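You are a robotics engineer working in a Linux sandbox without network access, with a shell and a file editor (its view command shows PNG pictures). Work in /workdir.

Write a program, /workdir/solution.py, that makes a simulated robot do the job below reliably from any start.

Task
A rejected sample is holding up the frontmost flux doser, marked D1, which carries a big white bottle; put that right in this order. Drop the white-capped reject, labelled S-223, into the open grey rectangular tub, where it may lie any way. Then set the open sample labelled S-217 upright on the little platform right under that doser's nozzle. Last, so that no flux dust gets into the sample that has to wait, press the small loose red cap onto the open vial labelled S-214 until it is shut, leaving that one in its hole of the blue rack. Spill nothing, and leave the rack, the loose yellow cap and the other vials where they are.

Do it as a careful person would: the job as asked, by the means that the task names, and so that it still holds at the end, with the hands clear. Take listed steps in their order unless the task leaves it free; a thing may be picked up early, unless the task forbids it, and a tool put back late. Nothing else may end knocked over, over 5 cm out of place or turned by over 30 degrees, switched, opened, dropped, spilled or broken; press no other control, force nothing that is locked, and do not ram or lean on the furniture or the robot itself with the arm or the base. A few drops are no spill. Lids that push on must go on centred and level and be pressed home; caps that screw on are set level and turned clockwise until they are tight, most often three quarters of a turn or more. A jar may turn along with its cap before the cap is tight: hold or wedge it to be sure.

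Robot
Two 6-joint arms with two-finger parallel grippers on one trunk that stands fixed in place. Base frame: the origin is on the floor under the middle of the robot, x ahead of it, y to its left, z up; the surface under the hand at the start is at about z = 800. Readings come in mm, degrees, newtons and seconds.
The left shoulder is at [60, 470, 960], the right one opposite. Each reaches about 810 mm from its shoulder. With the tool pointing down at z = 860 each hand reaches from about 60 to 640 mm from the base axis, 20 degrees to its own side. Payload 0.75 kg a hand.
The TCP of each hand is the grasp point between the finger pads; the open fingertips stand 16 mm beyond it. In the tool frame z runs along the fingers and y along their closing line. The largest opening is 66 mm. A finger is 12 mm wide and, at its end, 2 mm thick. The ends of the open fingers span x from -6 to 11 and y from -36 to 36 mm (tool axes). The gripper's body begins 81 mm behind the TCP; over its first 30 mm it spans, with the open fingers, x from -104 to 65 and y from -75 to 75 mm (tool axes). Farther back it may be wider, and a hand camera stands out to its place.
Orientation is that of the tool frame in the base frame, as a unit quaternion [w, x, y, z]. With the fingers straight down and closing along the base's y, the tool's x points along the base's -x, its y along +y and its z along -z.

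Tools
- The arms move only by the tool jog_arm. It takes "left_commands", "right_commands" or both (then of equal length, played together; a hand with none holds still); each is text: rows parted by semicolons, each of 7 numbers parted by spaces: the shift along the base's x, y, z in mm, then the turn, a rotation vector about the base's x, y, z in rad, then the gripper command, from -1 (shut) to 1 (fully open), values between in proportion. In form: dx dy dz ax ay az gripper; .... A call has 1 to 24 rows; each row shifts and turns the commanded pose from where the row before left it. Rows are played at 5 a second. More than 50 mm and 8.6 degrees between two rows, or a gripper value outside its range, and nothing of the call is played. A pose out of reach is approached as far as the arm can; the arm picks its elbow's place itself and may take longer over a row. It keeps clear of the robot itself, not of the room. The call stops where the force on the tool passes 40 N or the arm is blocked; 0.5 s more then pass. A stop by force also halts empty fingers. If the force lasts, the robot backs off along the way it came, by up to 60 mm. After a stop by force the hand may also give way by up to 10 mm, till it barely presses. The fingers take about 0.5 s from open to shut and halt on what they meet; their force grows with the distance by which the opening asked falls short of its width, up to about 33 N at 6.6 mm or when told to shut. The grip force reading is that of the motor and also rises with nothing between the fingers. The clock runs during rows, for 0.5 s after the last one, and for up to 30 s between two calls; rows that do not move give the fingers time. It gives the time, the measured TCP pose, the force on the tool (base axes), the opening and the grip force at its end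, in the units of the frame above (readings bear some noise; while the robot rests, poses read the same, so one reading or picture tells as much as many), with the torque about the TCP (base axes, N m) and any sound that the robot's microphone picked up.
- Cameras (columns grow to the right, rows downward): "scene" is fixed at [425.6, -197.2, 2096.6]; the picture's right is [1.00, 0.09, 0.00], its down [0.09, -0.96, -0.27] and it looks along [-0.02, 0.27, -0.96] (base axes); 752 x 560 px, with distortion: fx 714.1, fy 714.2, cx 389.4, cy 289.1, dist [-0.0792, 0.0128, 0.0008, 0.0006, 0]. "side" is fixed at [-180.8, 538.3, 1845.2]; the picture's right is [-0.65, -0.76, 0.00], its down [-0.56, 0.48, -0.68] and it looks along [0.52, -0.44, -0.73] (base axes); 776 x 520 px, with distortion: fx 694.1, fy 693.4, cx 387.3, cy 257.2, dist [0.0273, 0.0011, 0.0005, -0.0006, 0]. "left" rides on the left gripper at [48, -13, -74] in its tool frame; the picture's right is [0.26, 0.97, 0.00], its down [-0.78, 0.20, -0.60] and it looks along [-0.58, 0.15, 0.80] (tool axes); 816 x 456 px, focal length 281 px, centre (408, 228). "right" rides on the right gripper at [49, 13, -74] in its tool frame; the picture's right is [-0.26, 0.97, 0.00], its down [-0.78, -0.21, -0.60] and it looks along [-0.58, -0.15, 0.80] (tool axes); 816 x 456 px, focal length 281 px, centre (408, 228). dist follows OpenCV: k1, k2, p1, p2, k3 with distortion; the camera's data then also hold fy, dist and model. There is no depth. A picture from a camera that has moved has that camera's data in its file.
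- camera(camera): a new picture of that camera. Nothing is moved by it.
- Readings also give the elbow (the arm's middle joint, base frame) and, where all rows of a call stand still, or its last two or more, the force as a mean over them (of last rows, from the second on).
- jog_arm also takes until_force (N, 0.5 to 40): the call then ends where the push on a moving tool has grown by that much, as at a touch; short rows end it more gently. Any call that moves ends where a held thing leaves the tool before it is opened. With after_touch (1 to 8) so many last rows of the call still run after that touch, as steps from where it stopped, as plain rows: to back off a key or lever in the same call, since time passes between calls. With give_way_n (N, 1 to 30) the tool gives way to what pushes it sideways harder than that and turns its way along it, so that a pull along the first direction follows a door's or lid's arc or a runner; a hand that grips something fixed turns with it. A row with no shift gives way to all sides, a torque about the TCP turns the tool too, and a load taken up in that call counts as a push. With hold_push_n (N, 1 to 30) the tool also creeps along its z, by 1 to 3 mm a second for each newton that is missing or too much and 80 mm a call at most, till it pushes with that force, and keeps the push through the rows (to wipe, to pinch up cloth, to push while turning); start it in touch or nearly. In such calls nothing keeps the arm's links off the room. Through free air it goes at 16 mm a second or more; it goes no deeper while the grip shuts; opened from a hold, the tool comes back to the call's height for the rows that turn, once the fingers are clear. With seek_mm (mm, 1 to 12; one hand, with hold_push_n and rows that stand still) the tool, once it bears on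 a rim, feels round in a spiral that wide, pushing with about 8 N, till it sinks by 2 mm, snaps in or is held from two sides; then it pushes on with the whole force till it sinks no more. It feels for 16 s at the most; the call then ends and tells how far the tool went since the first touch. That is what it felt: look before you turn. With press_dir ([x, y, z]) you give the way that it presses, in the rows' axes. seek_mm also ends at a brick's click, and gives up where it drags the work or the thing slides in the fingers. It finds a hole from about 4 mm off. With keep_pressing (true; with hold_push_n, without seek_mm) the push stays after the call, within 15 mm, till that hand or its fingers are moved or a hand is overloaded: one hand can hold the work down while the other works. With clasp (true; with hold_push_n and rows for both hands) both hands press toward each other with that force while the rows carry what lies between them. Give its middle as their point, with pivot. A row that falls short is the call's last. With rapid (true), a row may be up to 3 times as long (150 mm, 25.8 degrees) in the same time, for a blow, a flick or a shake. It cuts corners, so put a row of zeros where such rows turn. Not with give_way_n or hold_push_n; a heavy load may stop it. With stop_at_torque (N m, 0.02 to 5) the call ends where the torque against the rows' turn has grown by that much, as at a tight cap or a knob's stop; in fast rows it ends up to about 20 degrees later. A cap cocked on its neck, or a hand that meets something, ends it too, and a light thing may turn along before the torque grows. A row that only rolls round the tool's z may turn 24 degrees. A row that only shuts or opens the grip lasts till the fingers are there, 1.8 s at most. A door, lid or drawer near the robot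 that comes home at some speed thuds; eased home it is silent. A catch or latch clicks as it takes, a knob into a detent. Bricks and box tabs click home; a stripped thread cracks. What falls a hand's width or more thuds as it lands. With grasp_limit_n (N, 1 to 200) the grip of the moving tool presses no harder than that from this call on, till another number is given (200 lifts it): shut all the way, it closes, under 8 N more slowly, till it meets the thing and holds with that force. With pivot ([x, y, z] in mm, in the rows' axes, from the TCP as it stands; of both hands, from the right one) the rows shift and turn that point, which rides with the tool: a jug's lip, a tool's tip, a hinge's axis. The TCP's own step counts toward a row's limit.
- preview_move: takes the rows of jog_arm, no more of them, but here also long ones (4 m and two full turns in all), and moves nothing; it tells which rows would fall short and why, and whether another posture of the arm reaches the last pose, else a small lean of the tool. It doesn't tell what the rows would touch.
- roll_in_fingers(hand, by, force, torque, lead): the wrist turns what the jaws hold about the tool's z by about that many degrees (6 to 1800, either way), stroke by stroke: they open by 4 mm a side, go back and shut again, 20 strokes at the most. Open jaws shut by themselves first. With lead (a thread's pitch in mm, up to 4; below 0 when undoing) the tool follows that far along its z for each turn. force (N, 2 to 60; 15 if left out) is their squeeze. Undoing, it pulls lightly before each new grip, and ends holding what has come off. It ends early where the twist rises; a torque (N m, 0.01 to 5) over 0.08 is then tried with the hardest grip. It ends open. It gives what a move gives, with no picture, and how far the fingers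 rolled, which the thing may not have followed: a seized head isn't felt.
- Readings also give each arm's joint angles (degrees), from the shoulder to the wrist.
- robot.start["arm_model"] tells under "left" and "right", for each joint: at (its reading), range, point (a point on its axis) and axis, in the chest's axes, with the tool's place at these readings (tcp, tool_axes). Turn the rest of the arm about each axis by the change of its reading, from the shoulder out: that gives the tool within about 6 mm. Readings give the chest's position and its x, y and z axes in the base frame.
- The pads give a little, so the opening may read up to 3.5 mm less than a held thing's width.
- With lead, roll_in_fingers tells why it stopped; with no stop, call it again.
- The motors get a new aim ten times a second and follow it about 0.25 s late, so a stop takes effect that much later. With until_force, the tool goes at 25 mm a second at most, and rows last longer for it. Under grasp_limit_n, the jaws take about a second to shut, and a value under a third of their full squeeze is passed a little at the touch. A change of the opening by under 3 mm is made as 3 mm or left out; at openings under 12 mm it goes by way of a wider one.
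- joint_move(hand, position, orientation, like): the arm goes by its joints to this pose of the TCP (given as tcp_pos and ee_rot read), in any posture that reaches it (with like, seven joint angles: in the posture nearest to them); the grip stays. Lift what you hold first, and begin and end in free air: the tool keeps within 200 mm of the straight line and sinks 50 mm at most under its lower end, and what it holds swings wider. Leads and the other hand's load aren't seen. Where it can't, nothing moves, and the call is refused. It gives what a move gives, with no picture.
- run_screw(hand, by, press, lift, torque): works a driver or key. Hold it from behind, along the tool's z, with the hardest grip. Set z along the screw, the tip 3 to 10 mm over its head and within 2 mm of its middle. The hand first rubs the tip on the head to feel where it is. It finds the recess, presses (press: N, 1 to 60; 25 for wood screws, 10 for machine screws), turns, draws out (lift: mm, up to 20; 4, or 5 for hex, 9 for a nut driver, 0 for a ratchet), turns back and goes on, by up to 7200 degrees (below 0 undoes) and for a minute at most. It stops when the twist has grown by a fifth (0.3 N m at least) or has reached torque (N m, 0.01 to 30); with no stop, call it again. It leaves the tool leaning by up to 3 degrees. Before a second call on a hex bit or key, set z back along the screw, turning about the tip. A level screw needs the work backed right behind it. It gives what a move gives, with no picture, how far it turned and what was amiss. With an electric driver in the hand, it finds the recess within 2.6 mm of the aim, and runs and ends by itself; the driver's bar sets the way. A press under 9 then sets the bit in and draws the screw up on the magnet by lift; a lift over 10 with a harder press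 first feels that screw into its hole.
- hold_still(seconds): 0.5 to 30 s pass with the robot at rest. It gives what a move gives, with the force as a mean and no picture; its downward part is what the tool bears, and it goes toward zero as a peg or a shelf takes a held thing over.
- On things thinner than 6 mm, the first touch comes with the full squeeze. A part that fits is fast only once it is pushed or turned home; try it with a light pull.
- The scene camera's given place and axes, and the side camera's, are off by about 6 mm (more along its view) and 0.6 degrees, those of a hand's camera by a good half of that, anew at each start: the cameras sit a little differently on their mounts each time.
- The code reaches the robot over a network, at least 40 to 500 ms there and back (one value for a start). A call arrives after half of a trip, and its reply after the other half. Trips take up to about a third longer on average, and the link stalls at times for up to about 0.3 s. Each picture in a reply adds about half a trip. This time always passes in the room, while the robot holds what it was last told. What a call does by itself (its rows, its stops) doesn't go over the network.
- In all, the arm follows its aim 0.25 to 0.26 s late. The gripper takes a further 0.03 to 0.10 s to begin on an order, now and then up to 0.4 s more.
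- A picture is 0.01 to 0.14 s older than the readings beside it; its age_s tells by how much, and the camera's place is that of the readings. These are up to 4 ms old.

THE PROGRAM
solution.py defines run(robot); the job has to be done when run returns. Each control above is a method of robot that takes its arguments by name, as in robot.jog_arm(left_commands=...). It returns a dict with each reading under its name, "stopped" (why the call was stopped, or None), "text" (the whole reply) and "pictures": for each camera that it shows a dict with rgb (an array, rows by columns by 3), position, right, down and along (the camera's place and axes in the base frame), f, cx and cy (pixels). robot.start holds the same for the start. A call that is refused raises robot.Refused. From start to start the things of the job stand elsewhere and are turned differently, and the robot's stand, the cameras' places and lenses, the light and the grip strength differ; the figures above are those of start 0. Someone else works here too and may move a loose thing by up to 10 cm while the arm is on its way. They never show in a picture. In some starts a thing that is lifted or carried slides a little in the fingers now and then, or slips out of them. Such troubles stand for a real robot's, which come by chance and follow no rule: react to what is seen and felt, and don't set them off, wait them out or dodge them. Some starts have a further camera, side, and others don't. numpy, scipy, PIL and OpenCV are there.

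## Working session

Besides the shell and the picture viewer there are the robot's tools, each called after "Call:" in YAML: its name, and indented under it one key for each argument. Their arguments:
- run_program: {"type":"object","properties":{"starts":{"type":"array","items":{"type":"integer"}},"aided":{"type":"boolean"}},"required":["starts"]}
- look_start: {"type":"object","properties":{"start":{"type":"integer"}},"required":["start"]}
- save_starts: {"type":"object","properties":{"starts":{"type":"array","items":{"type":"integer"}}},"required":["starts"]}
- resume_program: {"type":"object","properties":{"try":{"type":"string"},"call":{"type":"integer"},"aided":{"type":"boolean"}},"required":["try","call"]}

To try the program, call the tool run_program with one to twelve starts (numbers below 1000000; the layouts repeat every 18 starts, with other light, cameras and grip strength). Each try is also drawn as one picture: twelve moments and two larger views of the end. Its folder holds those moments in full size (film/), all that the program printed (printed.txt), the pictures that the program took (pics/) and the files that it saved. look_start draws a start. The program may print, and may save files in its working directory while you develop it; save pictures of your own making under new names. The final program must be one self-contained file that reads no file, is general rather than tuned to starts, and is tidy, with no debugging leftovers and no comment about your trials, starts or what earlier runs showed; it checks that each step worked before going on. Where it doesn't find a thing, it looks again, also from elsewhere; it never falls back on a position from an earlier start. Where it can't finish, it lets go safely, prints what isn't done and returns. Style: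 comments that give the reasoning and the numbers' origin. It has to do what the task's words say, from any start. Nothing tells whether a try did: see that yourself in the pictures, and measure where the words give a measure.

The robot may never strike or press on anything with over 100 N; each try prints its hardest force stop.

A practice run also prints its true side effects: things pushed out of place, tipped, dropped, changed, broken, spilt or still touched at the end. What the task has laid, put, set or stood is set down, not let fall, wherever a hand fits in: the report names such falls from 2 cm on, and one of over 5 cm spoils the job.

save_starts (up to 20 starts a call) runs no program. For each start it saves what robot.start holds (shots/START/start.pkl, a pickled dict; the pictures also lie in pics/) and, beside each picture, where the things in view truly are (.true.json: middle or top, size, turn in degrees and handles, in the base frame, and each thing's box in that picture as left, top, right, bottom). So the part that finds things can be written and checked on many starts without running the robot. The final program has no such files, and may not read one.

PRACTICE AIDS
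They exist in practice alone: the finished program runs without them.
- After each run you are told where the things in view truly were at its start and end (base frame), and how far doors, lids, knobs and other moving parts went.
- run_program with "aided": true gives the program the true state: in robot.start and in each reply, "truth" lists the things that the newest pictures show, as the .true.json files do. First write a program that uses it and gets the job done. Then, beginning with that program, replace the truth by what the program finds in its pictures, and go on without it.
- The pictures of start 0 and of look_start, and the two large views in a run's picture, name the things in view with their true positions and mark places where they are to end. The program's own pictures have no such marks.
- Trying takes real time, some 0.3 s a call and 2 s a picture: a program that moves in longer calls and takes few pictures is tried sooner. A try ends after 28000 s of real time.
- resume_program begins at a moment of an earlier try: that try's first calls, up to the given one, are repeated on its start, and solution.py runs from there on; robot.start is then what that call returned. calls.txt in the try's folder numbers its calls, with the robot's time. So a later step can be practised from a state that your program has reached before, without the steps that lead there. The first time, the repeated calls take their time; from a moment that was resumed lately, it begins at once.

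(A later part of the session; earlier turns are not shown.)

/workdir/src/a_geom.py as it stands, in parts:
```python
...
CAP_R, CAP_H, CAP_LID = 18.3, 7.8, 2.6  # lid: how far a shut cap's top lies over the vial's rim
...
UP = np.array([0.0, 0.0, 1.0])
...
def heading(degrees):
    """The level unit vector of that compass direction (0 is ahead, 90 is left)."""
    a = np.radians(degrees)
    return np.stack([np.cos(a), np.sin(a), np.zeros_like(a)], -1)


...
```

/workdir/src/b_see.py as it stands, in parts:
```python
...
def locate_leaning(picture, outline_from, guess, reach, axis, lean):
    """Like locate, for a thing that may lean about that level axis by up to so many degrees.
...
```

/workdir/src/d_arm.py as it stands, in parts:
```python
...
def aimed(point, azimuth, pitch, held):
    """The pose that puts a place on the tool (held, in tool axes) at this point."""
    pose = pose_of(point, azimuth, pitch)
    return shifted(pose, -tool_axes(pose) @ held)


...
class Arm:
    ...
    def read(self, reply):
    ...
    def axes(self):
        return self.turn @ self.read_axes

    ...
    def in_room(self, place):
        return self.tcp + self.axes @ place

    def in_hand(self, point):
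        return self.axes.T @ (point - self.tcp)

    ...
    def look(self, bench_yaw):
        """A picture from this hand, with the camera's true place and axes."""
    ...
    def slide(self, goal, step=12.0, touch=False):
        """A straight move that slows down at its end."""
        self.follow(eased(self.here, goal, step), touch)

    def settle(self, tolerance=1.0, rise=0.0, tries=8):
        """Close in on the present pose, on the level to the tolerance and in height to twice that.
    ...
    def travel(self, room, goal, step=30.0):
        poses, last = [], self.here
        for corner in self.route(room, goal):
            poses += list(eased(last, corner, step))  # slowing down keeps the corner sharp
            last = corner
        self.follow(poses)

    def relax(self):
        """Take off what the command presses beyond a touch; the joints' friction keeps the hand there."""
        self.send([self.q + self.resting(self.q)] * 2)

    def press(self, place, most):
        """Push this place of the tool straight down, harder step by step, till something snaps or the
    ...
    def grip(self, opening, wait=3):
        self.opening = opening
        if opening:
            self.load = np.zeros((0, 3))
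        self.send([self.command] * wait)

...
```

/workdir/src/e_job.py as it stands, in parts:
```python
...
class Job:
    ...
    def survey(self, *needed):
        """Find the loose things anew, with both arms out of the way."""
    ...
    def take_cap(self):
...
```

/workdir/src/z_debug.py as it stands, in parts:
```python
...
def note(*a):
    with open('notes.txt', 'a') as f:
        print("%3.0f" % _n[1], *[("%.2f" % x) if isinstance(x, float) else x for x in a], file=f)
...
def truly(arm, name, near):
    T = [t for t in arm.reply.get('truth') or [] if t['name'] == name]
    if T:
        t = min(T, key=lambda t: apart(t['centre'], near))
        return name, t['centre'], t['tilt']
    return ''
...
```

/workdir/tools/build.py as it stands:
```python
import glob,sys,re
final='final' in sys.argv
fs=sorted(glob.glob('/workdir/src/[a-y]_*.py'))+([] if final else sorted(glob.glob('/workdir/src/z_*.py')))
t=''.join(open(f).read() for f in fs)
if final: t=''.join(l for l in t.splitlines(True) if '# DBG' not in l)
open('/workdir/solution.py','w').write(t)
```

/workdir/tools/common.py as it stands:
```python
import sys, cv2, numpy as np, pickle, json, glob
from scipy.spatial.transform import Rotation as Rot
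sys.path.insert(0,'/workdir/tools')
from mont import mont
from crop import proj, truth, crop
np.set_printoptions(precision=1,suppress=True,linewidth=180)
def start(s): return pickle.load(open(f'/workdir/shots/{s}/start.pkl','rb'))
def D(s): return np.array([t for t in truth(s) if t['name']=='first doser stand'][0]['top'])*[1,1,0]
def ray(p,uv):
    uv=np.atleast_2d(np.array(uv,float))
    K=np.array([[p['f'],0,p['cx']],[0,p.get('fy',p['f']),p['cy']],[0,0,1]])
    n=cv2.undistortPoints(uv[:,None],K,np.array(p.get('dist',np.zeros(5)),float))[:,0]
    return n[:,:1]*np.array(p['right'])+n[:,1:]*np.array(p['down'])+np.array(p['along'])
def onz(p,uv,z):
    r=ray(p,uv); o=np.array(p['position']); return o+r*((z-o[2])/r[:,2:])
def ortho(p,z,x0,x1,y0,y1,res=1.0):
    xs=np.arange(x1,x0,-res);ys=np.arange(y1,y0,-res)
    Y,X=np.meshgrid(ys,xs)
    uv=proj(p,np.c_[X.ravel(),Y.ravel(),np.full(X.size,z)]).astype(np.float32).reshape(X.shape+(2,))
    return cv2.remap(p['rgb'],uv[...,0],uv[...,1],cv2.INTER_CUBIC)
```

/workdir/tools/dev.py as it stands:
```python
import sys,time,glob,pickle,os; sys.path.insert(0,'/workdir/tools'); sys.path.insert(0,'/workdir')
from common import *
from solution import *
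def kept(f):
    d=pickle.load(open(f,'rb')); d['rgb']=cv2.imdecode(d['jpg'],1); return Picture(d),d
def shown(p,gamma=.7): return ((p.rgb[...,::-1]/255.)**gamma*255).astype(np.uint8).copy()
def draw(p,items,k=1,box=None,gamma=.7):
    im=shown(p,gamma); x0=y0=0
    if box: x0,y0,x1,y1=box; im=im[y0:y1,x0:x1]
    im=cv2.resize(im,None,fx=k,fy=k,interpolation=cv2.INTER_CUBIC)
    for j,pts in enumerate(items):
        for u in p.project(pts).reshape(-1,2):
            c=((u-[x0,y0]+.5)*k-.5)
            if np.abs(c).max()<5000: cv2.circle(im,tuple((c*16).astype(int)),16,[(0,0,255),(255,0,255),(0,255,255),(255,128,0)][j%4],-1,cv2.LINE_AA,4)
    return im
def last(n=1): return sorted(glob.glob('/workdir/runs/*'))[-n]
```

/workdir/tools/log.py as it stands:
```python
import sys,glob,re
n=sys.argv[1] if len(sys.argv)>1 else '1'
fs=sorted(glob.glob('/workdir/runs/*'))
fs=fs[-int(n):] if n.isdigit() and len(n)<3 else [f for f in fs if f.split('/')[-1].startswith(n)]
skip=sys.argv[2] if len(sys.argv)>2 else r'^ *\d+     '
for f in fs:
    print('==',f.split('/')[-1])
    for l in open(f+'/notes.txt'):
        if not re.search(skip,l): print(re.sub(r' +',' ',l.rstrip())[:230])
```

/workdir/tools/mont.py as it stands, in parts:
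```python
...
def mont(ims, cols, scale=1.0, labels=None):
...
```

Call:
run_program:
  starts: [60,61,62]
  aided: true

```text
start 60: the program ran to its end; ended at 183 s after 90 calls; force stops 0; side effects: none; picture: runs/016_start60/film.png
truly, at the start (base frame, mm): rejected sample vial middle [706.0, 320.0, 1026.0], turned -90.0 degrees; reject tub middle [413.0, 68.0, 856.0], turned 31.0 degrees; sample vial middle [323.0, 181.0, 831.0], turned 127.0 degrees; first doser stand top [706.0, 320.0, 995.0], turned -90.0 degrees; sample vial middle [430.0, -172.0, 835.0], turned -90.0 degrees; front clamp shoe middle [471.0, 453.0, 1273.0], slid to -0.0 (shut 0.0, open 4.0); front mixer clamp middle [471.0, 434.0, 1268.0], turned to 0.0 degrees (shut 0.0, open 155.0); jar lid middle [444.0, -475.0, 859.0], turned -90.0 degrees; front mixer cup middle [481.0, 433.0, 1206.0], turned to 0.0 degrees (shut 0.0, open 360.0); jar lid middle [444.0, -390.0, 859.0], turned -90.0 degrees; limestone jar middle [444.0, -475.0, 831.0], turned -90.0 degrees; iron ore jar middle [444.0, -390.0, 831.0], turned -90.0 degrees; vial cap middle [430.0, -256.0, 865.0], turned -90.0 degrees; vial cap middle [350.0, -300.0, 804.0], turned -90.0 degrees; dosed sample vial middle [430.0, -256.0, 835.0], turned -90.0 degrees; sample spoon middle [479.0, -565.0, 807.0], turned 0.0 degrees
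truly, at the end (base frame, mm): rejected sample vial middle [418.0, 83.0, 835.0], turned -177.0 degrees; reject tub middle [413.0, 68.0, 856.0], turned 31.0 degrees; sample vial middle [704.0, 321.0, 1026.0], turned 142.0 degrees; first doser stand top [706.0, 320.0, 995.0], turned -90.0 degrees; sample vial middle [431.0, -172.0, 835.0], turned -90.0 degrees; front mixer cup middle [481.0, 433.0, 1206.0], turned to 0.0 degrees (shut 0.0, open 360.0); front clamp shoe middle [471.0, 453.0, 1273.0], slid to -0.0 (shut 0.0, open 4.0); front mixer clamp middle [471.0, 434.0, 1268.0], turned to 0.0 degrees (shut 0.0, open 155.0); jar lid middle [444.0, -475.0, 859.0], turned -90.0 degrees; jar lid middle [444.0, -390.0, 859.0], turned -90.0 degrees; limestone jar middle [444.0, -475.0, 831.0], turned -90.0 degrees; iron ore jar middle [444.0, -390.0, 831.0], turned -90.0 degrees; vial cap middle [350.0, -300.0, 804.0], turned -90.0 degrees; sponge middle [459.0, -650.0, 816.0]; vial cap middle [430.0, -256.0, 865.0], turned -90.0 degrees; sample spoon middle [479.0, -565.0, 807.0], turned 0.0 degrees
truly, parts that move: front clamp shoe slides from 0 (shut) to 4 (open) mm: -0 at the start, -0 to -0 on the way, -0 at the end; front mixer clamp turns from 0 (shut) to 155 (open) degrees: 0 at the start, 0 to 0 on the way, 0 at the end; front mixer cup turns from 0 (shut) to 360 (open) degrees: 0 at the start, 0 to 0 on the way, 0 at the end; reset switch turns from 0 (shut) to 60 (open) degrees: 60 at the start, 60 to 60 on the way, 60 at the end; main switch turns from 0 (shut) to 90 (open) degrees: 90 at the start, 90 to 90 on the way, 90 at the end; extraction switch turns from 0 (shut) to 60 (open) degrees: 60 at the start, 60 to 60 on the way, 60 at the end; doser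 dial turns from 0 (shut) to 135 (open) degrees: 0 at the start, 0 to 0 on the way, 0 at the end; grams dial turns from 0 (shut) to 100 (open) degrees: 0 at the start, 0 to 0 on the way, 0 at the end
Done.

start 61: the program ran to its end; ended at 283 s after 106 calls; force stops 0; side effects: none; picture: runs/016_start61/film.png
truly, at the start (base frame, mm): rejected sample vial middle [706.0, 220.0, 1026.0], turned -90.0 degrees; reject tub middle [308.0, 85.0, 856.0], turned 179.0 degrees; sample vial middle [426.0, 106.0, 831.0], turned 147.0 degrees; first doser stand top [706.0, 220.0, 995.0], turned -90.0 degrees; sample vial middle [463.0, -272.0, 835.0], turned -90.0 degrees; front mixer cup middle [481.0, 333.0, 1206.0], turned to 0.0 degrees (shut 0.0, open 360.0); front clamp shoe middle [471.0, 353.0, 1273.0], slid to -0.0 (shut 0.0, open 4.0); front mixer clamp middle [471.0, 334.0, 1268.0], turned to 0.0 degrees (shut 0.0, open 155.0); jar lid middle [477.0, -490.0, 859.0], turned -90.0 degrees; vial cap middle [463.0, -356.0, 865.0], turned -90.0 degrees; jar lid middle [477.0, -575.0, 859.0], turned -90.0 degrees; vial cap middle [350.0, -400.0, 804.0], turned -90.0 degrees; iron ore jar middle [477.0, -490.0, 831.0], turned -90.0 degrees; dosed sample vial middle [463.0, -356.0, 835.0], turned -90.0 degrees; limestone jar middle [477.0, -575.0, 831.0], turned -90.0 degrees; small vial rack middle [484.0, -335.0, 821.0], turned -90.0 degrees
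truly, at the end (base frame, mm): rejected sample vial middle [311.0, 92.0, 835.0], turned -136.0 degrees; reject tub middle [308.0, 85.0, 856.0], turned 179.0 degrees; sample vial middle [705.0, 217.0, 1026.0], turned 121.0 degrees; first doser stand top [706.0, 220.0, 995.0], turned -90.0 degrees; sample vial middle [465.0, -271.0, 835.0], turned -91.0 degrees; front clamp shoe middle [471.0, 353.0, 1273.0], slid to -0.0 (shut 0.0, open 4.0); front mixer cup middle [481.0, 333.0, 1206.0], turned to 0.0 degrees (shut 0.0, open 360.0); front mixer clamp middle [471.0, 334.0, 1268.0], turned to 0.0 degrees (shut 0.0, open 155.0); jar lid middle [477.0, -490.0, 859.0], turned -90.0 degrees; jar lid middle [477.0, -575.0, 859.0], turned -90.0 degrees; vial cap middle [350.0, -400.0, 804.0], turned -90.0 degrees; vial cap middle [463.0, -356.0, 865.0], turned -90.0 degrees; iron ore jar middle [477.0, -490.0, 831.0], turned -90.0 degrees; limestone jar middle [477.0, -575.0, 831.0], turned -90.0 degrees; dosed sample vial middle [463.0, -356.0, 835.0], turned -90.0 degrees; vial cap middle [465.0, -271.0, 866.0], turned -56.0 degrees
truly, parts that move: front mixer cup turns from 0 (shut) to 360 (open) degrees: 0 at the start, 0 to 0 on the way, 0 at the end; front clamp shoe slides from 0 (shut) to 4 (open) mm: -0 at the start, -0 to -0 on the way, -0 at the end; front mixer clamp turns from 0 (shut) to 155 (open) degrees: 0 at the start, 0 to 0 on the way, 0 at the end; reset switch turns from 0 (shut) to 60 (open) degrees: 60 at the start, 60 to 60 on the way, 60 at the end; extraction switch turns from 0 (shut) to 60 (open) degrees: 60 at the start, 60 to 60 on the way, 60 at the end; main switch turns from 0 (shut) to 90 (open) degrees: 90 at the start, 90 to 90 on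 the way, 90 at the end; doser dial turns from 0 (shut) to 135 (open) degrees: 0 at the start, 0 to 0 on the way, 0 at the end; grams dial turns from 0 (shut) to 100 (open) degrees: 0 at the start, 0 to 0 on the way, 0 at the end
Stopped: the cap did not snap on. Not done: shut S-214 with the red cap.

start 62: the program ran to its end; ended at 189 s after 91 calls; force stops 0; side effects: none; picture: runs/016_start62/film.png
truly, at the start (base frame, mm): rejected sample vial middle [706.0, 320.0, 1026.0], turned -90.0 degrees; reject tub middle [267.0, 64.0, 856.0], turned 127.0 degrees; sample vial middle [430.0, 193.0, 831.0], turned -99.0 degrees; first doser stand top [706.0, 320.0, 995.0], turned -90.0 degrees; sample vial middle [471.0, -172.0, 835.0], turned -90.0 degrees; front mixer cup middle [481.0, 433.0, 1206.0], turned to 0.0 degrees (shut 0.0, open 360.0); front mixer clamp middle [471.0, 434.0, 1268.0], turned to 0.0 degrees (shut 0.0, open 155.0); front clamp shoe middle [471.0, 453.0, 1273.0], slid to -0.0 (shut 0.0, open 4.0); jar lid middle [485.0, -475.0, 859.0], turned -90.0 degrees; jar lid middle [485.0, -390.0, 859.0], turned -90.0 degrees; limestone jar middle [485.0, -475.0, 831.0], turned -90.0 degrees; iron ore jar middle [485.0, -390.0, 831.0], turned -90.0 degrees; vial cap middle [350.0, -300.0, 804.0], turned -90.0 degrees; vial cap middle [471.0, -256.0, 865.0], turned -90.0 degrees; reset switch middle [521.0, 278.0, 860.0], turned to 60.0 degrees (shut 0.0, open 60.0); dosed sample vial middle [471.0, -256.0, 835.0], turned -90.0 degrees
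truly, at the end (base frame, mm): rejected sample vial middle [259.0, 63.0, 835.0], turned -146.0 degrees; reject tub middle [267.0, 64.0, 856.0], turned 127.0 degrees; sample vial middle [704.0, 319.0, 1026.0], turned -82.0 degrees; first doser stand top [706.0, 320.0, 995.0], turned -90.0 degrees; sample vial middle [470.0, -172.0, 835.0], turned -86.0 degrees; front mixer cup middle [481.0, 433.0, 1206.0], turned to 0.0 degrees (shut 0.0, open 360.0); front clamp shoe middle [471.0, 453.0, 1273.0], slid to -0.0 (shut 0.0, open 4.0); front mixer clamp middle [471.0, 434.0, 1268.0], turned to 0.0 degrees (shut 0.0, open 155.0); jar lid middle [485.0, -475.0, 859.0], turned -90.0 degrees; jar lid middle [485.0, -390.0, 859.0], turned -90.0 degrees; limestone jar middle [485.0, -475.0, 831.0], turned -90.0 degrees; vial cap middle [350.0, -300.0, 804.0], turned -90.0 degrees; iron ore jar middle [485.0, -390.0, 831.0], turned -90.0 degrees; sponge middle [500.0, -650.0, 816.0]
truly, parts that move: front mixer cup turns from 0 (shut) to 360 (open) degrees: 0 at the start, 0 to 0 on the way, 0 at the end; front mixer clamp turns from 0 (shut) to 155 (open) degrees: 0 at the start, 0 to 0 on the way, 0 at the end; front clamp shoe slides from 0 (shut) to 4 (open) mm: -0 at the start, -0 to -0 on the way, -0 at the end; reset switch turns from 0 (shut) to 60 (open) degrees: 60 at the start, 60 to 60 on the way, 60 at the end; main switch turns from 0 (shut) to 90 (open) degrees: 90 at the start, 90 to 90 on the way, 90 at the end; extraction switch turns from 0 (shut) to 60 (open) degrees: 60 at the start, 60 to 60 on the way, 60 at the end; doser dial turns from 0 (shut) to 135 (open) degrees: 0 at the start, 0 to 0 on the way, 0 at the end; grams dial turns from 0 (shut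) to 100 (open) degrees: 0 at the start, 0 to 0 on the way, 0 at the end
Done.
```

```bash
cd /workdir && python3 tools/log.py 016_start60 '^ *\d+     (follow|turn|fix)|trim|picture' | cut -c1-170; python3 tools/log.py 016_start61 '^ *\d+     (follow|turn|fix|fing)|trim|picture' | cut -c1-170
```

```text
== 016_start60
 0 fingers left 0.93 [ 2.5 -0.1 -7.5]
 0 fingers right 0.88 [-1.7 -0.9 3.4]
 6 survey: missing [] tub [410.9 76.3 912. ] 31.50 sample [323.2 189.4 862. ] cap [350.4 -62.3 807.8] waiting [ 430. -165.5 866. ]
 13 fingers left 0.94 [ 2.5 -0.4 -7.7]
 13 sight D1 0.87 [ -8. -19.4 6. ]
 13 doser plan 52.96 [ 705.9 325.8 1035. 24.6 25. ]
 15 fingers left 0.94 [ 2.6 -0.1 -7.5]
 15 sight D1 0.90 [ 1.5 -0.1 -0.8]
 18 fingers left 0.86 [ 2.5 0. -7.6]
 18 sight D1 0.71 [ 1.4 1.3 -0.3]
 30 sight D1 0.60 [0.1 0.7 0.5]
 30 gauge 0.90 top [ 1.8 -0. 0.4] foot [ 3.4 -0.3 -3.3] lean 3.61 foot z 1011.26
 30 ('rejected sample vial', [705.0, 322.0, 1044.0], 0)
 34 tub plan 68.00 [ 302.8 80.5 1059.7 -78.3 80. ]
 38 sight the tub 0.43 [7.7 8.8 2.4]
 44 low (0.18956033885478973, array([416.1, 84.7, 911. ])) [410.9 76.3 912. ]
 44 gauge 0.58 top [8.6 0.2 5.7] foot [11. 1.3 -0.4] lean 5.81 foot z 892.24
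 47 !! heard: thud
 47 truth moved rejected sample vial [421.0, 71.0, 943.0] [418.0, 83.0, 835.0] 0
 52 fingers left 1.00 [ 2.7 -0. -7.5]
 60 survey: missing [] tub [410.9 76.3 912. ] 31.50 sample [323.2 189.4 862. ] cap [350.4 -62.3 807.8] waiting [ 429.8 -165.1 866. ]
 60 side plan 68.00 [319.2 188.7 848. 10. 25. ]
 67 fingers left 0.81 [ 2.6 -0. -7.8]
 67 sight S-217 0.91 [-1.6 -8. -2.9]
 67 tub seen 0.38 [ 2.1 -0.1 -0.9]
 71 fingers left 0.87 [ 2.7 -0. -7.1]
 71 sight S-217 0.88 [-2.3 -3.9 -1.3]
 77 gauge 0.78 top [ 1.7 -2.1 -1. ] foot [ 1.8 -2.2 -1.2] lean 0.14 foot z 798.88
 82 doser plan 54.72 [ 705.9 325.8 1043. 24.6 25. ]
 87 sight D1 0.82 [-5.8 1.1 2.3]
 87 gauge 0.70 top [ 0.3 -0.2 0. ] foot [ 0.7 1.6 -0.9] lean 0.95 foot z 1009.04
 90 sight D1 0.72 [0.6 0.6 0.3]
 90 gauge 0.86 top [ 1.3 -0.9 -1.1] foot [ 1.4 -0.5 -1.4] lean 0.24 foot z 1013.53
 94 sight D1 0.40 [ 0.8 1.2 -0.3]
 94 gauge 0.87 top [ 1.4 -0.9 -1.3] foot [ 1.5 -0.3 -1.5] lean 0.18 foot z 1014.46
102 ('sample vial', [703.0, 318.0, 1045.0], 1)
104 sight D1 0.66 [ 0.2 -1.1 -0.6]
104 gauge 0.89 top [ 1.5 -1.2 -1. ] foot [ 1.5 -1. -1.1] lean 0.11 foot z 995.39
104 ('sample vial', [704.0, 320.0, 1026.0], 0)
111 sight D1 0.91 [-1.2 -1. 0.5]
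111 seated 0.84 [ -1.6 1.5 1056.9]
118 survey: missing ['S-217'] tub [410.9 76.3 912. ] 31.50 sample [323.2 189.4 862. ] cap [350.4 -62.4 807.8] waiting [ 430.1 -165.8 866. ]
118 cap plan 54.65 [347.8 -63. 818.4 15. 65. ]
126 fingers right 0.97 [-2. -0.6 2.9]
126 sight the red cap 1.00 [ 2.9 23.3 -0.5]
129 fingers right 1.00 [-2.4 -0.4 3.5]
129 sight the red cap 1.00 [-2. 1.8 -1.2]
141 fingers right 1.00 [-2. -0.3 3.2]
141 sight the red cap 1.00 [ 0.4 -0.4 -0.3]
141 cap in hand [ 2.8 -0. 11.8] F [ 1.2 0.9 -8.4]
146 rack plan 60.62 [ 428.1 -167.7 877.6 44.6 63.3]
150 sight S-214 1.00 [ 3.1 -4.2 -2.2]
152 sight S-214 0.85 [-0.2 0.9 0. ]
152 cap gauge 0.94 [0.1 0.2 1.7] [-0.2 0.2 0. ] ('vial cap', [431.0, -170.0, 898.0], 1)
166 ('vial cap', [431.0, -172.0, 875.0], 0) ('sample vial', [430.0, -172.0, 835.0], 0)
169 press 8 F [3.7 2.9 6.6] drift [ 0. -0.4 -0.2] False ('vial cap', [431.0, -172.0, 866.0], 3)
170 press 12 F [ 1.8 0. 10.6] drift [-0.5 -0.4 -0.8] False ('vial cap', [431.0, -172.0, 866.0], 3)
171 press 16 F [ 5.7 3.2 18.3] drift [-0.7 -0.5 -1.1] False ('vial cap', [430.0, -172.0, 866.0], 3)
172 press 20 F [ 2.9 1.2 19.4] drift [-1.4 -0.4 -1.3] False ('vial cap', [430.0, -172.0, 865.0], 3)
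173 !! heard: snap
173 press 24 F [ 2.5 0.2 26.3] drift [-1.2 -0.8 -2.2] True ('vial cap', [430.0, -172.0, 865.0], 1)
178 shut? True 0.88 [ 1.9 -0.2 -0.2]
== 016_start61
 6 survey: missing [] tub [300.5 81.6 912. ] -1.50 sample [418.2 101.5 862. ] cap [ 340.9 -171.2 807.8] waiting [ 451.7 -273.7 866. ]
 18 sight D1 0.93 [-1.3 -8.1 3.5]
 18 doser plan 28.12 [ 694.1 214.4 1035. 19.4 25. ]
 21 sight D1 0.94 [ 2.4 1.8 -0.6]
 25 sight D1 0.74 [1.5 2.2 0.4]
 35 sight D1 0.54 [0.1 0.1 0.4]
 35 gauge 0.96 top [ 1.5 -0.7 -0.6] foot [ 3.4 -1.3 -5.1] lean 4.32 foot z 1008.98
 35 ('rejected sample vial', [705.0, 221.0, 1042.0], 1)
 40 tub plan 68.00 [ 227.9 1.4 1059.7 -28.2 80. ]
 46 sight the tub 0.99 [ 3.1 2.6 -7.5]
 53 low (0.572898805141449, array([310.4, 79.9, 917. ])) [300.5 81.6 912. ]
 53 gauge 0.83 top [-6.5 0.4 -1.2] foot [-4. -0.2 -7.6] lean 6.13 foot z 910.47
 57 truth moved rejected sample vial [319.0, 87.0, 937.0] [311.0, 91.0, 835.0] 2
 71 survey: missing [] tub [299.5 81.6 912. ] 178.00 sample [418.2 101.5 862. ] cap [ 340.8 -171.2 807.8] waiting [ 451.6 -273.5 866. ]
 71 side plan 15.19 [416.9 105.2 848. -70. 25. ]
 71 aside 16.64 [418.2 101.5 848. 50. 90. ] to [337.5 179.2 848. -80. 90. ]
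 82 sight S-217 1.00 [1.4 2.6 3.5]
 82 tub seen 0.32 [-2.9 1.8 -5.1]
 87 sight S-217 1.00 [0.2 0.3 0.1]
 91 gauge 0.99 top [ 0. -1.1 0.3] foot [ 0.2 -1.3 0.3] lean 0.15 foot z 799.70
121 survey: missing [] tub [300.5 81.6 912. ] -1.50 sample [336.9 175.7 862. ] cap [ 340.8 -171.1 807.8] waiting [ 451.8 -273.5 866. ]
121 side plan 34.71 [336.6 179.7 848. -85. 25. ]
129 sight S-217 0.93 [-2.6 2.9 -1.5]
129 tub seen 0.37 [-4.2 13. 2.3]
133 sight S-217 0.93 [-3.1 -1.6 -2.7]
137 gauge 0.65 top [-0.4 0.1 -0. ] foot [-0.1 -0.1 -0.7] lean 0.69 foot z 800.34
143 doser plan 33.36 [ 694.1 214.4 1043. 19.4 25. ]
154 sight D1 0.89 [-1.6 -8.9 8.1]
154 gauge 0.76 top [ 1.6 0.5 -1.2] foot [ 1.5 -1.6 -1.2] lean -0.03 foot z 1001.03
159 sight D1 0.73 [0.5 0.3 0.7]
159 gauge 0.84 top [ 0.7 0.4 -0.5] foot [ 0.8 0.4 -0.7] lean 0.18 foot z 1013.21
163 sight D1 0.44 [ 1.6 2. -0.3]
163 gauge 0.88 top [ 1.2 0.5 -0.4] foot [ 1.2 0.5 -0.6] lean 0.14 foot z 1014.76
169 ('sample vial', [703.0, 220.0, 1044.0], 1)
173 sight D1 0.68 [ 0.5 -0.3 -0.7]
173 gauge 0.85 top [ 1.4 0.5 -0.7] foot [ 1.5 0.4 -0.8] lean 0.12 foot z 995.84
173 ('sample vial', [703.0, 218.0, 1026.0], 1)
181 sight D1 0.92 [-1.9 -2.3 0.5]
181 seated 0.86 [ 2. -1.5 1057.2]
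200 survey: missing [] tub [299.5 81.6 912. ] 178.00 sample [305.6 88.5 862. ] cap [ 340.9 -171.2 807.8] waiting [ 451.7 -273.6 866. ]
200 cap plan 68.00 [ 338.2 -171.2 818.4 0. 65. ]
209 sight the red cap 1.00 [14.1 2.5 -3.5]
213 sight the red cap 1.00 [ 1.4 -0.3 -1.3]
228 sight the red cap 1.00 [ 1. -3.2 -0. ]
228 cap in hand [ 2.7 -0. 12.7] F [-2.8 -4. -9. ]
235 rack plan 51.66 [ 449.6 -275.7 878.4 44.4 64.6]
240 sight S-214 1.00 [-4.3 9.3 -0.5]
243 sight S-214 0.69 [-0. 0.1 0.6]
243 cap gauge 0.77 [2. 1.2 0.3] [ 0. -0. 0.] ('vial cap', [463.0, -275.0, 893.0], 2)
255 ('vial cap', [462.0, -274.0, 873.0], 1) ('sample vial', [463.0, -272.0, 835.0], 0)
260 press 8 F [0. 0.2 5.6] drift [-0. 0.2 -0. ] False ('vial cap', [466.0, -271.0, 870.0], 1)
261 press 12 F [ 0.7 0.5 10.7] drift [-0.1 0.4 0. ] False ('vial cap', [466.0, -271.0, 870.0], 0)
262 press 16 F [-0.1 -0.1 14. ] drift [-0.1 0.1 -0.2] False ('vial cap', [465.0, -271.0, 869.0], 0)
264 press 20 F [ 3.5 0.3 21.1] drift [-0.5 0.2 -0.4] False ('vial cap', [465.0, -271.0, 869.0], 1)
265 press 24 F [-1.1 -0.8 22.9] drift [-1.2 0.6 -1.1] False ('vial cap', [464.0, -271.0, 869.0], 3)
267 press 28 F [ 0.3 0.3 27.7] drift [-1.8 0.3 -2.2] False ('vial cap', [464.0, -271.0, 869.0], 5)
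268 press 32 F [-1.1 1.7 31.7] drift [-1.7 -0.1 -2.4] False ('vial cap', [464.0, -271.0, 868.0], 5)
270 press 36 F [-2.1 2.2 37.3] drift [-1.7 -0.1 -2.7] False ('vial cap', [464.0, -271.0, 868.0], 6)
277 shut? False 0.96 [1.7 1.1 1.6]
```

View /workdir/runs/016_start61/film.png

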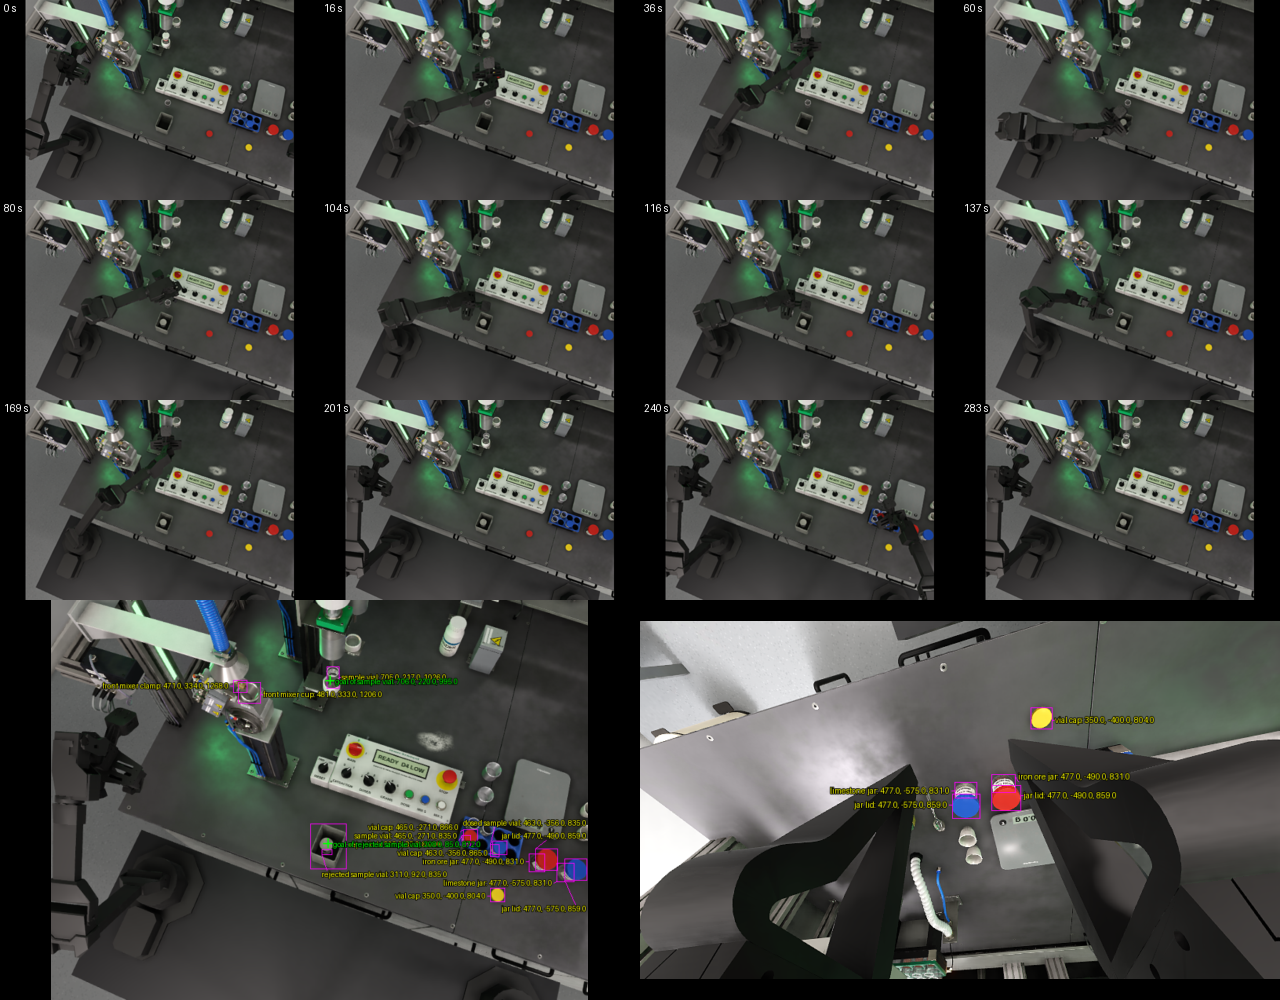

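```bash
cd /workdir && cat > /tmp/v.py <<'E'
exec(open('/workdir/tools/dev.py').read())
fs=[f for r in ('60','61','62') for f in sorted(glob.glob('runs/016_start%s/k*drop_reject*'%r))]
cv2.imwrite('view/a.png',mont([shown(kept(f)[0]) for f in fs],3,.75,[f[5:] for f in fs]))
E
python3 /tmp/v.py; python3 tools/log.py 016 'turn|fix|fing|picture' | grep -A12 'cap gauge' | cut -c1-170
```

```text
152 cap gauge 0.94 [0.1 0.2 1.7] [-0.2 0.2 0. ] ('vial cap', [431.0, -170.0, 898.0], 1)
155 follow right [ 428.3 -167.9 890.6 44.6 63.3] err [-1.1 -0.6 0.5] F [1.9 3.2 6.8] gap 35.30
158 trim 3 err [-0.4 -2. -1.9]
162 trim 3 err [ 0.5 -1.1 -0.1]
166 trim 3 err [ 0.6 0.4 -0.2]
166 ('vial cap', [431.0, -172.0, 875.0], 0) ('sample vial', [430.0, -172.0, 835.0], 0)
168 follow right [ 428.3 -167.9 877.6 44.6 63.3] err [1.1 1.5 4.3] F [ 2.2 -0.2 9. ] gap 35.30
169 press 8 F [3.7 2.9 6.6] drift [ 0. -0.4 -0.2] False ('vial cap', [431.0, -172.0, 866.0], 3)
170 press 12 F [ 1.8 0. 10.6] drift [-0.5 -0.4 -0.8] False ('vial cap', [431.0, -172.0, 866.0], 3)
171 press 16 F [ 5.7 3.2 18.3] drift [-0.7 -0.5 -1.1] False ('vial cap', [430.0, -172.0, 866.0], 3)
172 press 20 F [ 2.9 1.2 19.4] drift [-1.4 -0.4 -1.3] False ('vial cap', [430.0, -172.0, 865.0], 3)
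173 !! heard: snap
173 press 24 F [ 2.5 0.2 26.3] drift [-1.2 -0.8 -2.2] True ('vial cap', [430.0, -172.0, 865.0], 1)
--
243 cap gauge 0.77 [2. 1.2 0.3] [ 0. -0. 0.] ('vial cap', [463.0, -275.0, 893.0], 2)
247 follow right [ 450.4 -276.6 891.4 44.4 64.6] err [-0.1 -1.4 -0.7] F [2.6 0.9 7.4] gap 35.40
251 trim 3 err [ 2.1 0.1 -0.1]
255 trim 3 err [-0.2 -0.3 -0.7]
255 ('vial cap', [462.0, -274.0, 873.0], 1) ('sample vial', [463.0, -272.0, 835.0], 0)
258 follow right [ 450.4 -276.6 878.4 44.4 64.6] err [2.8 1.8 8.5] F [ 2.1 -0.8 17.2] gap 35.40
260 press 8 F [0. 0.2 5.6] drift [-0. 0.2 -0. ] False ('vial cap', [466.0, -271.0, 870.0], 1)
261 press 12 F [ 0.7 0.5 10.7] drift [-0.1 0.4 0. ] False ('vial cap', [466.0, -271.0, 870.0], 0)
262 press 16 F [-0.1 -0.1 14. ] drift [-0.1 0.1 -0.2] False ('vial cap', [465.0, -271.0, 869.0], 0)
264 press 20 F [ 3.5 0.3 21.1] drift [-0.5 0.2 -0.4] False ('vial cap', [465.0, -271.0, 869.0], 1)
265 press 24 F [-1.1 -0.8 22.9] drift [-1.2 0.6 -1.1] False ('vial cap', [464.0, -271.0, 869.0], 3)
267 press 28 F [ 0.3 0.3 27.7] drift [-1.8 0.3 -2.2] False ('vial cap', [464.0, -271.0, 869.0], 5)
268 press 32 F [-1.1 1.7 31.7] drift [-1.7 -0.1 -2.4] False ('vial cap', [464.0, -271.0, 868.0], 5)
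--
149 cap gauge 0.91 [-1.4 -1.2 1.1] [ 0.1 -0.1 -0. ] ('vial cap', [473.0, -169.0, 899.0], 0)
152 follow right [ 469.1 -163.6 891.9 44.3 64.2] err [-1. -0.5 -0.6] F [2.7 2.2 6.4] gap 35.50
156 trim 3 err [-0.9 0.1 -2.1]
160 trim 3 err [-0.3 -1.4 -0.7]
163 trim 3 err [ 0.4 -0.8 -0.5]
167 trim 3 err [ 0.6 -0. -0.3]
167 ('vial cap', [471.0, -171.0, 876.0], 0) ('sample vial', [471.0, -172.0, 835.0], 0)
169 follow right [ 469.1 -163.6 878.9 44.3 64.2] err [1.4 1.4 6. ] F [ 3.8 2.1 10.2] gap 35.50
170 press 8 F [2.3 2.3 6.4] drift [ 0. -0.1 -0.1] False ('vial cap', [472.0, -170.0, 869.0], 2)
172 press 12 F [ 0.7 0.3 10.6] drift [ 0.4 -0.9 -0.4] False ('vial cap', [473.0, -171.0, 869.0], 2)
173 press 16 F [-3.9 -2.9 14.3] drift [-0. -1.1 -0.6] False ('vial cap', [472.0, -171.0, 869.0], 2)
174 press 20 F [-6. -5.9 18.7] drift [-0.9 -0.6 -1.5] False ('vial cap', [471.0, -170.0, 869.0], 4)
175 press 24 F [-2.1 -2.1 22.9] drift [-1.2 -0.8 -2.4] False ('vial cap', [471.0, -170.0, 868.0], 5)
```

View /workdir/view/a.png

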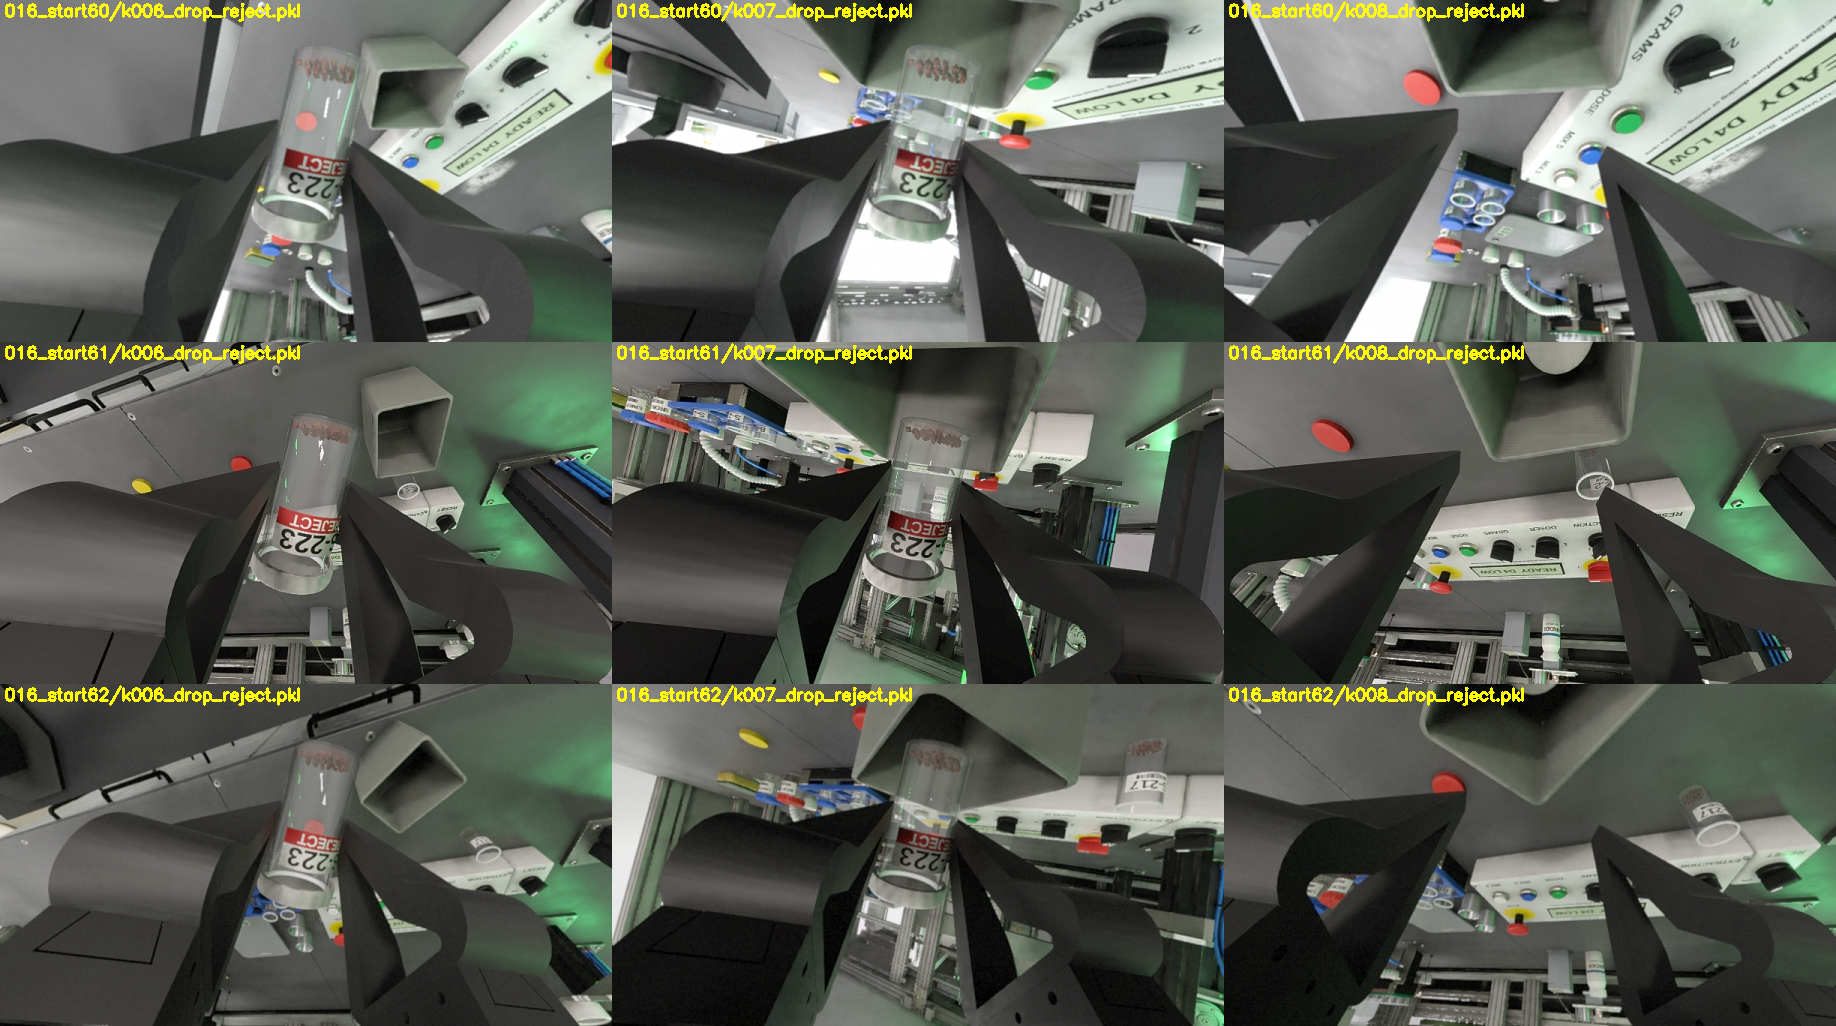

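```bash
cd /workdir && cat > src/z_probe.py <<'E'


def run(robot):
    job = Job(robot)
    job.survey("S-214", "red cap")
    job.cap_reach = 45
    arm, rim = job.right, job.waiting
    sight = job.sight
    job.sight = lambda arm, o, p, reach, *a: sight(arm, o, p, 50 if reach == 30 else reach, *a)
    job.take_cap()
    k = int(job.machine.origin[0] * 1000)
    off = heading(float(k % 360)) * [0, 2, 3][k // 7 % 3]
    note("offset", off)
    pitch = np.degrees(np.arctan2(-job.cap_axis[2], -job.cap_axis[0]))
    azimuth = job.machine.yaw + 45
    def over_rim(height): return aimed(rim + off + UP * (CAP_H + height), azimuth, pitch, job.cap_top)
    def T(): return truly(arm, "vial cap", rim), truly(arm, "sample vial", rim), truly(arm, "small vial rack", rim)
    arm.travel(job.room, over_rim(45))
    job.sight(arm, rim_outline, rim, 18, 0.6, "S-214")
    arm.slide(over_rim(25), 6)
    picture = job.sight(arm, rim_outline, rim, 6, 0.4, "S-214")
    share, top, turn = locate_leaning(picture, cap_outline, arm.in_room(job.cap_top), 6, arm.axes[:, 1], 10)
    note("  cap gauge", share, arm.in_hand(top) - job.cap_top, T())
    job.cap_top[1] = arm.in_hand(top)[1]
    arm.slide(over_rim(4), 6)
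    arm.settle(0.8, 4)
    note("settled", T())
    job.look(arm)
    arm.slide(over_rim(-5), 3, touch=True)
    note("down", arm.in_room(job.cap_top) - rim - off - UP * CAP_H, T())
    arm.relax()
    arm.grip(44, 4)
    note("open", T())
    arm.slide(over_rim(25))
    top = rim + UP * 3.6
    job.sight(arm, cap_outline, top, 8, 0.6, "cap")
    arm.grip(0, 3)
    corner = np.array([8.3, 0, 16])
    arm.slide(aimed(top + UP * 5, azimuth, pitch, corner), 6)
    arm.settle(1.2)
    job.look(arm)
    arm.slide(aimed(top - UP * 3, azimuth, pitch, corner), 3, touch=True)
    note("touch", T())
    note("snapped", arm.press(corner, 33), T())
    arm.slide(over_rim(45))
    job.look(arm)
    note("end", T())
E
python3 tools/build.py
```

```text
(no output)
```

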